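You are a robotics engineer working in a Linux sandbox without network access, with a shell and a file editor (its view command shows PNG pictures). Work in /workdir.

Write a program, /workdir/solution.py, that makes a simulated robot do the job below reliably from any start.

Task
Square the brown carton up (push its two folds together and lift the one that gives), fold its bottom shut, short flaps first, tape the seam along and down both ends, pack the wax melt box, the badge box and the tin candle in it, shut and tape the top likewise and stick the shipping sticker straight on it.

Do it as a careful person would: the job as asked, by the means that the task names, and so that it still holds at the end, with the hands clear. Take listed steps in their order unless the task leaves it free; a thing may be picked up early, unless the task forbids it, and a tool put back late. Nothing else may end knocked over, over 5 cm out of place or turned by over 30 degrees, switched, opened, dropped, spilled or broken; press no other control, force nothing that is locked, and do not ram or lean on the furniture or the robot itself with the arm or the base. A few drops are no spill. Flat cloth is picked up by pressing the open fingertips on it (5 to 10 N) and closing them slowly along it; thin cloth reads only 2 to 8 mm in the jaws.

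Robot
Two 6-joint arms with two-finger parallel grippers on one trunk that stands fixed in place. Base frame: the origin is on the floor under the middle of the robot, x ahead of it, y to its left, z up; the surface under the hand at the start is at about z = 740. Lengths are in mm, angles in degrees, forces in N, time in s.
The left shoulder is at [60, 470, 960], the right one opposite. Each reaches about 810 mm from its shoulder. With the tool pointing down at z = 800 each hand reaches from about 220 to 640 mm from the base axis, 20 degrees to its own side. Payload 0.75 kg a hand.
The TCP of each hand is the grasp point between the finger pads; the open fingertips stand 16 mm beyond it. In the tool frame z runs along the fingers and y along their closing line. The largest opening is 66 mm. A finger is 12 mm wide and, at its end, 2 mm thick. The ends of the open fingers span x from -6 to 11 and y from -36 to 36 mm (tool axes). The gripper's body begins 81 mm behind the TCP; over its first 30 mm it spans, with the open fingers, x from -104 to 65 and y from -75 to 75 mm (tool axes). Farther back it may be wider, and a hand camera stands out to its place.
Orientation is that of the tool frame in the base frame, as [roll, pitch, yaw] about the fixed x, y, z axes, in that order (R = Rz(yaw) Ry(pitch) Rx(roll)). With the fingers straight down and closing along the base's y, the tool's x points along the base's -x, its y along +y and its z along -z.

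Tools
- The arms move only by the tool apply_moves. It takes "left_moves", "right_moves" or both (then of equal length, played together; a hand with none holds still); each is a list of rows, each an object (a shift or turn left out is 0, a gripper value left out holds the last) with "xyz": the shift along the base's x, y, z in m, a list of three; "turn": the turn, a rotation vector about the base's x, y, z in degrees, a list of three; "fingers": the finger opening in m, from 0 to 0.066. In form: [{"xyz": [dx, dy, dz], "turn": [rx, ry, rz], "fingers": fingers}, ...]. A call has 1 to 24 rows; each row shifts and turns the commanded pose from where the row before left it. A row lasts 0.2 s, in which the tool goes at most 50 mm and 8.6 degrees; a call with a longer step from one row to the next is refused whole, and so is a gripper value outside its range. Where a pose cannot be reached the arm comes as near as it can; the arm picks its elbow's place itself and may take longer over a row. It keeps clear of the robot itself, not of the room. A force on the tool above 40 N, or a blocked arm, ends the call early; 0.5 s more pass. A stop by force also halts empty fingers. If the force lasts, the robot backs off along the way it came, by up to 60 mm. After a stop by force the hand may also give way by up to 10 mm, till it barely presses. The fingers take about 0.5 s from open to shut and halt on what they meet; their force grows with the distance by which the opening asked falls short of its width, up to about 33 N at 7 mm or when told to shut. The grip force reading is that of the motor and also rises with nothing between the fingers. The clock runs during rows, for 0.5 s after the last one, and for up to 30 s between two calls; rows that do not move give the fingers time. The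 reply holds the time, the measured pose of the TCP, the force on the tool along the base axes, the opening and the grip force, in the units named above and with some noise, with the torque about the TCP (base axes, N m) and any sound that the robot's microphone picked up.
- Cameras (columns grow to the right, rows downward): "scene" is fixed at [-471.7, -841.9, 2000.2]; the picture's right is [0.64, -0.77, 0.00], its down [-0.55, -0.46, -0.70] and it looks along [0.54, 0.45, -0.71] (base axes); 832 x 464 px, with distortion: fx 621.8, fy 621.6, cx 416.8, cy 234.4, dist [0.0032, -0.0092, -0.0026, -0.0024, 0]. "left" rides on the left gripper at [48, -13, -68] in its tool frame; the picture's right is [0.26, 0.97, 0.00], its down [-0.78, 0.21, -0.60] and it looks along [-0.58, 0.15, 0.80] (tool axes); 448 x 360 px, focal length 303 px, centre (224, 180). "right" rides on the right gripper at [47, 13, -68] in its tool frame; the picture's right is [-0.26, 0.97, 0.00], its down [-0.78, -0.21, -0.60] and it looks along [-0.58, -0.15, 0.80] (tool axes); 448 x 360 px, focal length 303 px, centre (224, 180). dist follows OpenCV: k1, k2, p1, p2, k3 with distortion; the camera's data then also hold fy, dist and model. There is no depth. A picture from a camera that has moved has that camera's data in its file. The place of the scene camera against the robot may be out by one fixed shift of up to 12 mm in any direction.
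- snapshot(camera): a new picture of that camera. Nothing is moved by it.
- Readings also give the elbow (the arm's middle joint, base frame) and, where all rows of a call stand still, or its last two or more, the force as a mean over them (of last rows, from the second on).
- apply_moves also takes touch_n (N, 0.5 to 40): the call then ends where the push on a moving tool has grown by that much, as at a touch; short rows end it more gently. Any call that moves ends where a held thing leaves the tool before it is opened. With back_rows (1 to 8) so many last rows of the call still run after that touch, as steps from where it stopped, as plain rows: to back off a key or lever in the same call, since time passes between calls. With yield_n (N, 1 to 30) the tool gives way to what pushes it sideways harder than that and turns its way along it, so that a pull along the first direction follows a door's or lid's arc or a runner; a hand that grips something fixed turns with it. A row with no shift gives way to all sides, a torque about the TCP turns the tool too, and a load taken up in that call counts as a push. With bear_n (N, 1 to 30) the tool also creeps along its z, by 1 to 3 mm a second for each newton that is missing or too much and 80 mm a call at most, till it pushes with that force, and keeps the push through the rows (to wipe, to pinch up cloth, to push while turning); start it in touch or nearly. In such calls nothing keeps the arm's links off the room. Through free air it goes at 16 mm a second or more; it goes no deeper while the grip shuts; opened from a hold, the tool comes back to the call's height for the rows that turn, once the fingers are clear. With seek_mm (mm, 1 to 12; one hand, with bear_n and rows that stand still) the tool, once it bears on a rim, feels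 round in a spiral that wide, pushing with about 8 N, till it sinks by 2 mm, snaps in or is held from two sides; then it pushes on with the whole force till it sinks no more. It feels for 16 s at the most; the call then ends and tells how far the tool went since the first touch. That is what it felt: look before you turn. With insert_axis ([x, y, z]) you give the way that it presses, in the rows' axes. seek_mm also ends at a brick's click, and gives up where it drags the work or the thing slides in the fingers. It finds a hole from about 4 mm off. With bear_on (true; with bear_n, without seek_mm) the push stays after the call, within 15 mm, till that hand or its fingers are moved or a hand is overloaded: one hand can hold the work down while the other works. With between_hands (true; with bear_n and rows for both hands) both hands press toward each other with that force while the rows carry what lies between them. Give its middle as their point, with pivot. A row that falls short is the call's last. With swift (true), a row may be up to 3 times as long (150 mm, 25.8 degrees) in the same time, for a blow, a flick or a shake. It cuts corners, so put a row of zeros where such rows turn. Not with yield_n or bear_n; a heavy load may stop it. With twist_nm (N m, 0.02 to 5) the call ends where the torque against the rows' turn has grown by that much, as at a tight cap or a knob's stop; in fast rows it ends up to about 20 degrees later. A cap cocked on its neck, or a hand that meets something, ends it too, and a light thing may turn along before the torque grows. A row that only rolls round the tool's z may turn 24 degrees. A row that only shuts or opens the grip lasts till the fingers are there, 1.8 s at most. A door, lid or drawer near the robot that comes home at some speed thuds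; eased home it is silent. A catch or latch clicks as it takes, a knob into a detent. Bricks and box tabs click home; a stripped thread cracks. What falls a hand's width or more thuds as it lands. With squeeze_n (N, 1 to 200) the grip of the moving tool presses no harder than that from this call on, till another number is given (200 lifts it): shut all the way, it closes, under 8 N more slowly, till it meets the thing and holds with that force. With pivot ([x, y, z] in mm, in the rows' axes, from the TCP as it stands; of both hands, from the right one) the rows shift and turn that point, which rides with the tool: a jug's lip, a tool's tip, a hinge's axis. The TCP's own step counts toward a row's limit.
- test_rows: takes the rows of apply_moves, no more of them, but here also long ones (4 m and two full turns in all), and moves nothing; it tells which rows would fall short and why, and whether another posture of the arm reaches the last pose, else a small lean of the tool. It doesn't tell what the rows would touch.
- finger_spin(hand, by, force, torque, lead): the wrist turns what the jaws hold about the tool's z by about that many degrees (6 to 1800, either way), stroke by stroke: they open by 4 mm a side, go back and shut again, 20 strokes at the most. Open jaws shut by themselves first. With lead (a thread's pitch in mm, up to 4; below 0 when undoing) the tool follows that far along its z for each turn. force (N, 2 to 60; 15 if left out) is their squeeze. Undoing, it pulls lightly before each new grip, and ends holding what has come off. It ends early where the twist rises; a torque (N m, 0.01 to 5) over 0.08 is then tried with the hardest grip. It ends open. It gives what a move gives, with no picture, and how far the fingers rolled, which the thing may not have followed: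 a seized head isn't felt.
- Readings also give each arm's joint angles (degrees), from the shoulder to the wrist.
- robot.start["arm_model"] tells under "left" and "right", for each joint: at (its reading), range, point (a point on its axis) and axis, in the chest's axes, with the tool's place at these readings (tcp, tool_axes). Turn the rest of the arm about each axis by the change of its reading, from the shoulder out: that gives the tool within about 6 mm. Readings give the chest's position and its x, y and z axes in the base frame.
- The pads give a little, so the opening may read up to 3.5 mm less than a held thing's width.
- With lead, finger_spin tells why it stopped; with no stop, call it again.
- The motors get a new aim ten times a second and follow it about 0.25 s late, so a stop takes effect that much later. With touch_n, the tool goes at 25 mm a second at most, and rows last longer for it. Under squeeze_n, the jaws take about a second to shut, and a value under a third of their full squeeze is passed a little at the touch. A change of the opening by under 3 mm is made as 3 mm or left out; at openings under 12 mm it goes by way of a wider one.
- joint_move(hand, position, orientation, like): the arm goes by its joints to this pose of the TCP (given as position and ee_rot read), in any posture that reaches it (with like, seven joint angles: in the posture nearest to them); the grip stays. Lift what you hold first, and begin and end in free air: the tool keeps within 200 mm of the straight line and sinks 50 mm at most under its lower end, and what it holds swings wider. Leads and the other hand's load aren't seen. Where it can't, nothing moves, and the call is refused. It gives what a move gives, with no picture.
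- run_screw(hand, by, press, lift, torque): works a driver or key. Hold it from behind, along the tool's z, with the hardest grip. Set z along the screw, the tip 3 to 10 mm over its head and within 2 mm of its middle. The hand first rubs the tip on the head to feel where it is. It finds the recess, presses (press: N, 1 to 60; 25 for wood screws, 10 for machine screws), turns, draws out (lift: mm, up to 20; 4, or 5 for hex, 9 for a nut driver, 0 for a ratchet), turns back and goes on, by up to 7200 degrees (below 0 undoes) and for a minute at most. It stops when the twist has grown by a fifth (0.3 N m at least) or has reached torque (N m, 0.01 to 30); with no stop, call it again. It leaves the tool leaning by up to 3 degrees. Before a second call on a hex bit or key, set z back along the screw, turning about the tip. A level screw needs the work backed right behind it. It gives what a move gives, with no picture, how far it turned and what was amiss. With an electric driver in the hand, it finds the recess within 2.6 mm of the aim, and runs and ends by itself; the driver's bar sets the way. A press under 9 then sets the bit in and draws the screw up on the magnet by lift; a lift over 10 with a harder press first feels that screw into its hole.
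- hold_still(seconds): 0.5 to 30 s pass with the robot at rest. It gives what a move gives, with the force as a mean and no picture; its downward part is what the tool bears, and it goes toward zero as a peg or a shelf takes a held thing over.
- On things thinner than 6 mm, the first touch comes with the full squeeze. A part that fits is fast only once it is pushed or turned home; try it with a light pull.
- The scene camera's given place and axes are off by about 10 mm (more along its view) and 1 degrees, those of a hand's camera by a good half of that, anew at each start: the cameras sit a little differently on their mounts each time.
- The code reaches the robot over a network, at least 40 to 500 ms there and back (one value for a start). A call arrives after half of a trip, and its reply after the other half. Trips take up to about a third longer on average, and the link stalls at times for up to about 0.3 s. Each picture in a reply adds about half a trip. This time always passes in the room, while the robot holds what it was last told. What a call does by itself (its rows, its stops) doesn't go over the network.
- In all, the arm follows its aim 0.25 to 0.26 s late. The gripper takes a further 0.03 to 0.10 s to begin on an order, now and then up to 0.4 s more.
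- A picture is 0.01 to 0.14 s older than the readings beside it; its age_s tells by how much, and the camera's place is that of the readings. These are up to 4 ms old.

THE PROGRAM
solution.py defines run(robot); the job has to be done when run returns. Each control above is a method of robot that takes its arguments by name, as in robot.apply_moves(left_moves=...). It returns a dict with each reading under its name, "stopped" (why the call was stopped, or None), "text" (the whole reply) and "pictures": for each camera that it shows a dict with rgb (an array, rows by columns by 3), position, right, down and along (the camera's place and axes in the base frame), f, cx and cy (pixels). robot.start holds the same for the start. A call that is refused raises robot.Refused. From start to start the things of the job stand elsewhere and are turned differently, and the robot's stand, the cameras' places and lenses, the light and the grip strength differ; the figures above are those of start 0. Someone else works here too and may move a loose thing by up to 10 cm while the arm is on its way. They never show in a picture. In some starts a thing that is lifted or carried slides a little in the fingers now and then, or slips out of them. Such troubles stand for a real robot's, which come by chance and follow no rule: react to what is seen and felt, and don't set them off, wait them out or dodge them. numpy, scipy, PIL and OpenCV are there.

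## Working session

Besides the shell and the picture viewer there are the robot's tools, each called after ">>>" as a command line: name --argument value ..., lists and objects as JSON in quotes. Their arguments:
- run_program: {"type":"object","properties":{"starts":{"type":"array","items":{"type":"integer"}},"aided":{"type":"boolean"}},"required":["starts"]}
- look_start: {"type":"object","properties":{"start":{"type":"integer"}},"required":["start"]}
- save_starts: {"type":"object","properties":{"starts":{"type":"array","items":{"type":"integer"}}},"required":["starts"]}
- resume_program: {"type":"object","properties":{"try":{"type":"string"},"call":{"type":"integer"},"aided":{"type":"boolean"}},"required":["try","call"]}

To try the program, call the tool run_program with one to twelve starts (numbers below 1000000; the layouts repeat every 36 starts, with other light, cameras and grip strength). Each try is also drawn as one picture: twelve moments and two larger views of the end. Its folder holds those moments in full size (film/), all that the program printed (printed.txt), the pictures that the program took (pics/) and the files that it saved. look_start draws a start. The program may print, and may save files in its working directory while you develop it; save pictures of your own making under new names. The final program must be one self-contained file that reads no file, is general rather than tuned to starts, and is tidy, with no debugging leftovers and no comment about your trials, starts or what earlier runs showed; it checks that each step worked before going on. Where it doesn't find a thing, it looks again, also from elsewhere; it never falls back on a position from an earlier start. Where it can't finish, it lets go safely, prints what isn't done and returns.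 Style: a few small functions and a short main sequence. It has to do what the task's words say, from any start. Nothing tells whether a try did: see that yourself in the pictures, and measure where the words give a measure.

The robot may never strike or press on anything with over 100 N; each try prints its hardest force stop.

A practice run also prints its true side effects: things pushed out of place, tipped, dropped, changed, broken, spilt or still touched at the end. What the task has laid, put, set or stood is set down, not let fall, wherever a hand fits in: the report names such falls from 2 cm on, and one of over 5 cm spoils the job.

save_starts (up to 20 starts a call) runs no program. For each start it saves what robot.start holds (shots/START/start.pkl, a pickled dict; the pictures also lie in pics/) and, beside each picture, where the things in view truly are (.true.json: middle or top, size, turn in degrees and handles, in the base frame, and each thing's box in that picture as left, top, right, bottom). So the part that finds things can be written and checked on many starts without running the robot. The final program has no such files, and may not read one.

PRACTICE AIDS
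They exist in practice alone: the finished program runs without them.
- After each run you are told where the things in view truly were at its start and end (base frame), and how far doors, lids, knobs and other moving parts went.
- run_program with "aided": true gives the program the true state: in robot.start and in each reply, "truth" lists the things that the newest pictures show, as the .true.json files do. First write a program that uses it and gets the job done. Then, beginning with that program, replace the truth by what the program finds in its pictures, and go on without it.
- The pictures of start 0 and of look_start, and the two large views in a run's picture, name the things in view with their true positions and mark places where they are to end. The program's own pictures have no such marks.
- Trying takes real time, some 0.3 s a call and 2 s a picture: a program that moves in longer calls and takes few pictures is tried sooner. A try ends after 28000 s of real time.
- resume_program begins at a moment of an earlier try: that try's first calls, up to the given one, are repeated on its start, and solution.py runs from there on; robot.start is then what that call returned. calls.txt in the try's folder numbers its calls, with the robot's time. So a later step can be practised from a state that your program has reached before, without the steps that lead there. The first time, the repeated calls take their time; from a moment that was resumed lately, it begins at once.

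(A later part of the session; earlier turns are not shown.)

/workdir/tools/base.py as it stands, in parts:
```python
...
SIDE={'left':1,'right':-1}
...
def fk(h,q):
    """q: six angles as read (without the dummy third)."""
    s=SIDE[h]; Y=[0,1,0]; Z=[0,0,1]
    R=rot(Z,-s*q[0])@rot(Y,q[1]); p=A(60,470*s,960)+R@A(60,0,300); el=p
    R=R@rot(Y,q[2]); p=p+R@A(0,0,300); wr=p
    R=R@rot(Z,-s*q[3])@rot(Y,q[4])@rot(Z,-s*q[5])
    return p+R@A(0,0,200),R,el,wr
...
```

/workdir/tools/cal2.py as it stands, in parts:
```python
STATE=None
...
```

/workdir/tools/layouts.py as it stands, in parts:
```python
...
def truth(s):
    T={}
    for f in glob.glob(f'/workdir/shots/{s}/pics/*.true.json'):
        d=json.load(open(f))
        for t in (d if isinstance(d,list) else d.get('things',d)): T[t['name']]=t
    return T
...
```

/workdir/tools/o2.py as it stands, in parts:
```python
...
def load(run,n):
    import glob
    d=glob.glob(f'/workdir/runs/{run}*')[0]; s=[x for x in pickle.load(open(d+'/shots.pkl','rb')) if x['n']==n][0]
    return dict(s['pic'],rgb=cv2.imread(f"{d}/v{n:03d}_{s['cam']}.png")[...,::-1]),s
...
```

View /workdir/view/a.png

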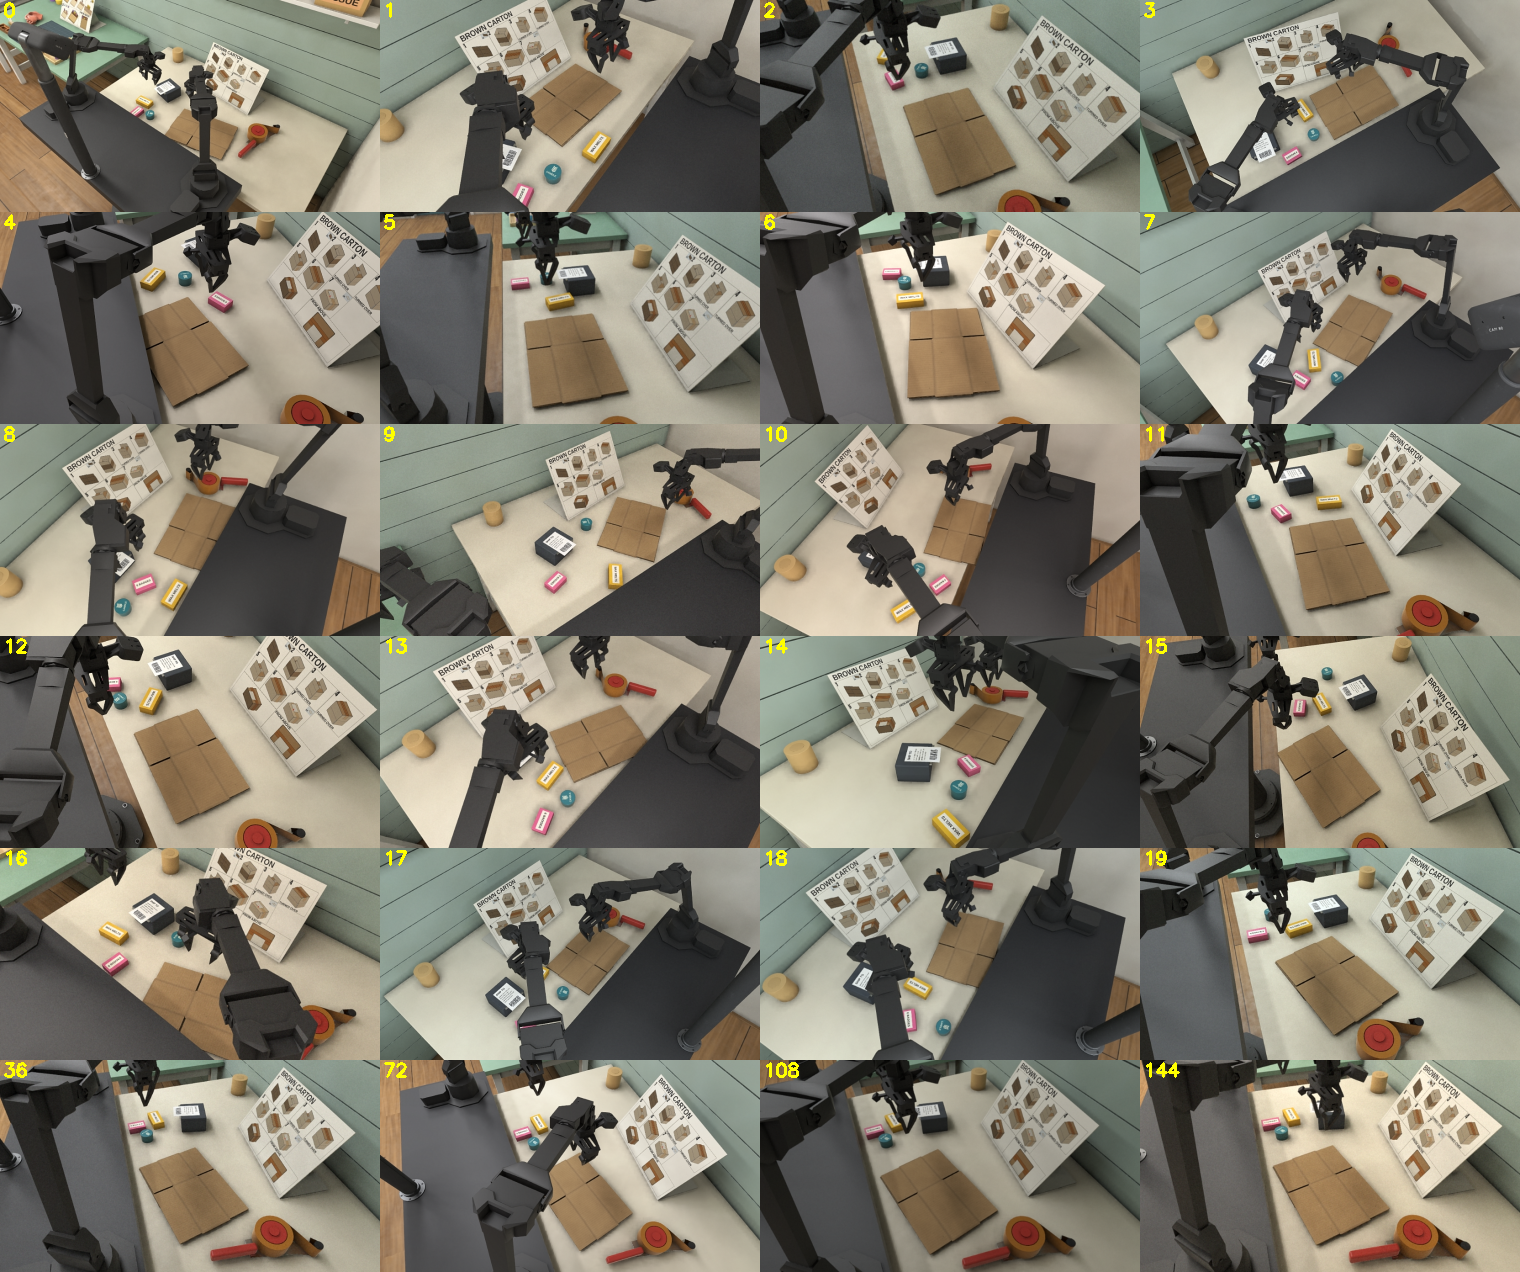

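```bash
cd /workdir && cat tools/cal2.py | head -50; python3 - <<'E'
import sys,pickle,numpy as np
sys.path.insert(0,'tools'); STATE=None
exec(open('tools/base.py').read())
from layouts import truth
mx=0
for s in list(range(40))+[72,108,144]:
    st=pickle.load(open(f'shots/{s}/start.pkl','rb'))
    for h in SIDE:
        p,R=fk(h,np.delete(st[h+'_joint angles'],2))[:2]; mx=max(mx,np.linalg.norm(p-st[h+'_position']))
    T=truth(s); L=[t for n,t in T.items() if 'leaf' in n or 'card' in n or 'sheet' in n]
    if s<36: print(s,np.array(st['left_position']),np.array(st['right_position']),[(t['centre'],t['yaw']) for t in L])
print(mx, st.keys(), st['pictures']['left'].keys(), st['pictures']['left']['right'],st['chest position'])
np.set_printoptions(precision=6); print(np.array(st['pictures']['left']['right']),np.array(st['pictures']['left']['position']),np.array(st['left_position']),np.array(st['left_ee_rot']))
print(set(n for s in range(36) for n in truth(s)))
E
```

```text
STATE=None
exec(open('/workdir/tools/base.py').read())
from scipy.optimize import least_squares
import sys
D=pickle.load(open(sys.argv[1],'rb'))
np.set_printoptions(precision=2)
def grav(h,q):
    # gravity torque of a plausible mass model
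    def com(q):
        p,R,el,wr=fk(h,q); sh=A(60,470*SIDE[h],960)
        return .8*(sh+el)[2]/2+.75*(el+wr)[2]/2+1.0*(wr+R@A(-8,0,85))[2]
    return np.array([(com(q+.01*e)-com(q))/np.radians(.01)*9.8/1000 for e in np.eye(6)])
for h in SIDE:
    d=[x for x in D if x['h']==h and x['t'] and x['op']>30]; print(h,len(d),[x['st'][:30] for x in d if x['st']])
    for x in d: x['g']=grav(h,x['q'])
    def res(z,mode):
        out=[]
        for x in d:
            dq=z[6:12].copy()*('o' in mode)
            if 'g' in mode: dq-=z[12:18]*x['g']
            if 'b' in mode: dq-=z[18:24]*np.tanh(x['g']/.05)
            if 'w' in mode: dq-=z[24:30]*x['way']
            if 's' in mode: dq+=z[36:42]*(x['q']-A(0,0,90,0,60,0))/100
            p,R=fk(h,x['q']+dq)[:2]
            if 'B' in mode:
                Rb=Rot.from_rotvec(z[33:36],degrees=True).as_matrix(); sh=A(60,470*SIDE[h],960); p=sh+Rb@(p-sh)+z[30:33]; R=Rb@R
            if 'T' in mode: p=p+z[30:33]
            Ro=R@Rot.from_rotvec(z[3:6],degrees=True).as_matrix()@x['R0']; t=x['t']
            e=p+R@z[:3]-t['centre']; yaw=(np.degrees(np.arctan2(Ro[1,0],Ro[0,0]))-t['yaw']+180)%360-180
            out.append(np.r_[e,yaw*np.hypot(Ro[0,0],Ro[1,0]),np.degrees(np.arctan2(np.hypot(Ro[0,2],Ro[1,2])+1e-9,Ro[2,2]))-t['tilt']])
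        return np.array(out)
    R0=Rot.from_matrix(d[0]['tcp'][1].T@rot(UP,d[0]['t']['yaw'])).as_matrix(); 
    for x in d: x['R0']=R0
    for mode in ('oT','ogT','obT','ogB'):
        r=least_squares(lambda z:np.r_[res(z,mode).ravel(),z*.05],np.zeros(42)); e=res(r.x,mode); z=r.x
        print(mode.ljust(7),'rms',np.sqrt((e**2).mean(0)),'tool',z[:3],'off',z[6:12],*([ 'g',z[12:18]] if 'g' in mode else []),*(['b',z[18:24]] if 'b' in mode else []),*(['w',z[24:30]] if 'w' in mode else []),*(['B',z[30:36]] if 'B' in mode or 'T' in mode else []),*(['s',z[36:42]] if 's' in mode else []))
        if mode=='ogT':
            for x in d[:6]:
                p,R=fk(h,x['q']+z[6:12]-z[12:18]*x['g'])[:2]; print('    q',x['q'].round(),'g',x['g'],'true-read',p+z[30:33]-x['tcp'][0])
            S=pickle.load(open('/workdir/shots/16/start.pkl','rb')); q=np.delete(S[h+'_joint angles'],2); p=fk(h,q+z[6:12]-z[12:18]*grav(h,q))[0]; print('   start',q,p+z[30:33]-S[h+'_position'],fk(h,q)[0]-S[h+'_position'])
0 [334.9 111.  992.8] [ 368.7 -194.2  979.6] []
1 [368.1 196.7 978.4] [ 323.8 -140.  1036.9] []
2 [350.6 226.9 973.2] [ 326.9 -132.6 1044.2] []
3 [339.4  95.5 971. ] [ 362.4 -206.9 1054.9] [([637.0, -120.0, 873.0], -100.0)]
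4 [381.4 168.7 988.7] [ 370.1 -191.9  989.8] []
5 [331.  121.6 992.2] [ 367.2 -198.  1006.2] []
6 [ 311.6  166.1 1075.7] [ 326.3 -134.  1017.1] []
7 [351.1  30.3 999. ] [ 451.8 -331.9  988.6] [([698.0, -257.0, 873.0], -90.0)]
8 [351.8  19.3 998.9] [ 315.5 -405.8  997.5] []
9 [397.5 599.  980.4] [ 293.2 -351.   972.6] []
10 [ 385.6  269.2 1005.7] [ 333.2 -114.3  996.6] []
11 [ 366.3  199.9 1035.8] [ 272.1  -95.9 1071.2] []
12 [ 341.6  239.4 1030.6] [ 283.2  -51.9 1063. ] []
13 [348.5  51.9 998.4] [ 457.1 -325.4 1021.3] []
14 [ 333.1  251.8 1065.1] [ 349.   -47.4 1005.2] []
15 [ 322.4  145.  1027.5] [ 339.7  -93.9 1008.6] []
16 [ 347.5  231.3 1042.4] [ 330.4 -123.   991. ] [([731.0, -63.0, 873.0], -92.0)]
17 [ 334.8  250.3 1078. ] [ 285.5  -41.4 1046.9] []
18 [377.7 176.9 976.3] [ 329.3 -125.3  991.8] []
19 [ 322.6  141.9 1057.7] [ 336.9 -102.   979.7] []
20 [351.1  -5.6 986.7] [ 421.2 -422.5  997.1] []
21 [402.5 212.9 976.8] [ 278.2  -76.2 1046.4] []
22 [ 280.5   67.  1053.1] [ 360.1 -210.6  994.5] []
23 [ 268.   107.1 1069. ] [ 308.5 -171.9 1079.4] []
24 [ 351.8   11.4 1003.2] [ 335.8 -248.4 1073.8] []
25 [ 330.7  122.  1038.2] [ 332.5 -118.  1038.3] []
26 [ 267.9  107.7 1076. ] [ 374.1 -184.2  997.7] []
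27 [327.9 130.8 993.3] [ 370.2 -192.2 1011.9] []
28 [ 341.2  240.9 1029. ] [ 283.2  -55.6 1073.6] []
29 [ 312.7  164.4 1071.5] [ 340.9  -91.  1016.4] []
30 [ 353.8  266.7 1067.7] [351.3 -13.4 969.3] []
31 [402.4 585.  974.9] [ 357.2 -396.9  986.8] [([689.0, -371.0, 873.0], -90.0)]
32 [ 278.6   75.4 1051.5] [ 418.  -305.6 1009.9] []
33 [ 350.2  227.5 1029.5] [ 282.4  -58.  1069.6] []
34 [338.5  99.  996.6] [ 359.6 -212.   998.1] []
35 [ 270.1  102.4 1073.4] [ 372.2 -187.7  996.8] []
1.1413327786456007 dict_keys(['stopped', 'text', 'time', 'left_position', 'left_ee_rot', 'left_contact_force', 'left_ft_torque', 'left_opening', 'left_grip_force', 'left_joint angles', 'left_elbow', 'right_position', 'right_ee_rot', 'right_contact_force', 'right_ft_torque', 'right_opening', 'right_grip_force', 'right_joint angles', 'right_elbow', 'chest position', 'chest axes', 'pictures', 'arm_model']) dict_keys(['position', 'right', 'down', 'along', 'f', 'cx', 'cy', 'age_s', 'rgb']) [-0.3  1.   0. ] [0.1, -0.0, 959.9]
[-0.2548  0.9669  0.0152] [ 273.7  135.4 1081.5] [ 320.9  148.1 1012.3] [179.3  -0.6 179.8]
{'brown carton right bottom flap', 'leaflet', 'shipping sticker', 'brown carton left wall', 'brown carton left top flap', 'tin candle', 'brown carton right top flap', 'label feeder', 'brown carton right wall', 'brown carton front top flap', 'brown carton left bottom flap', 'brown carton back top flap', 'brown carton inside', 'wax melt box', 'red tape gun', 'brown carton back bottom flap', 'badge box', 'brown carton', 'brown carton back wall', 'gift tray', 'brown carton front bottom flap'}
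```

```bash
cd /workdir && python3 - <<'E'
import sys,pickle,numpy as np,glob,os
sys.path.insert(0,'tools')
from layouts import truth
for s in sorted(int(x) for x in os.listdir('shots')):
    T=truth(s)
    for n in ('gift tray','leaflet'):
        if n in T: print(s,T[n])
E
python3 - <<'E'
import cv2,numpy as np
ims=[]
for s in list(range(20,36)):
    i=cv2.imread(f'/workdir/shots/{s}/pics/000_scene.png'); i=cv2.resize(i,(380,212),interpolation=cv2.INTER_AREA); cv2.putText(i,str(s),(3,16),0,.6,(0,255,255),2); ims.append(i)
cv2.imwrite('/workdir/view/a.png',np.vstack([np.hstack(ims[i:i+4]) for i in range(0,16,4)]))
E
```

```text
3 {'name': 'leaflet', 'centre': [637.0, -120.0, 873.0], 'size': [420.0, 193.0, 265.0], 'yaw': -100.0, 'tilt': 0, 'foot_top_z': [740.0, 1005.0], 'box': [11, 179, 192, 360]}
7 {'name': 'leaflet', 'centre': [698.0, -257.0, 873.0], 'size': [420.0, 193.0, 265.0], 'yaw': -90.0, 'tilt': 0, 'foot_top_z': [740.0, 1005.0], 'box': [0, 191, 116, 360]}
9 {'name': 'gift tray', 'centre': [359.0, 965.0, 752.0], 'size': [212.0, 276.0, 24.0], 'yaw': -90.0, 'tilt': 0, 'foot_top_z': [740.0, 764.0], 'box': [399, 96, 448, 188]}
16 {'name': 'leaflet', 'centre': [731.0, -63.0, 873.0], 'size': [420.0, 193.0, 265.0], 'yaw': -92.0, 'tilt': 0, 'foot_top_z': [740.0, 1005.0], 'box': [0, 200, 129, 360]}
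31 {'name': 'leaflet', 'centre': [689.0, -371.0, 873.0], 'size': [420.0, 193.0, 265.0], 'yaw': -90.0, 'tilt': 0, 'foot_top_z': [740.0, 1005.0]}
39 {'name': 'leaflet', 'centre': [637.0, -120.0, 873.0], 'size': [420.0, 193.0, 265.0], 'yaw': -100.0, 'tilt': 0, 'foot_top_z': [740.0, 1005.0], 'box': [0, 160, 189, 360]}
72 {'name': 'leaflet', 'centre': [770.0, -163.0, 873.0], 'size': [420.0, 193.0, 265.0], 'yaw': -96.0, 'tilt': 0, 'foot_top_z': [740.0, 1005.0], 'box': [0, 196, 140, 360]}
```

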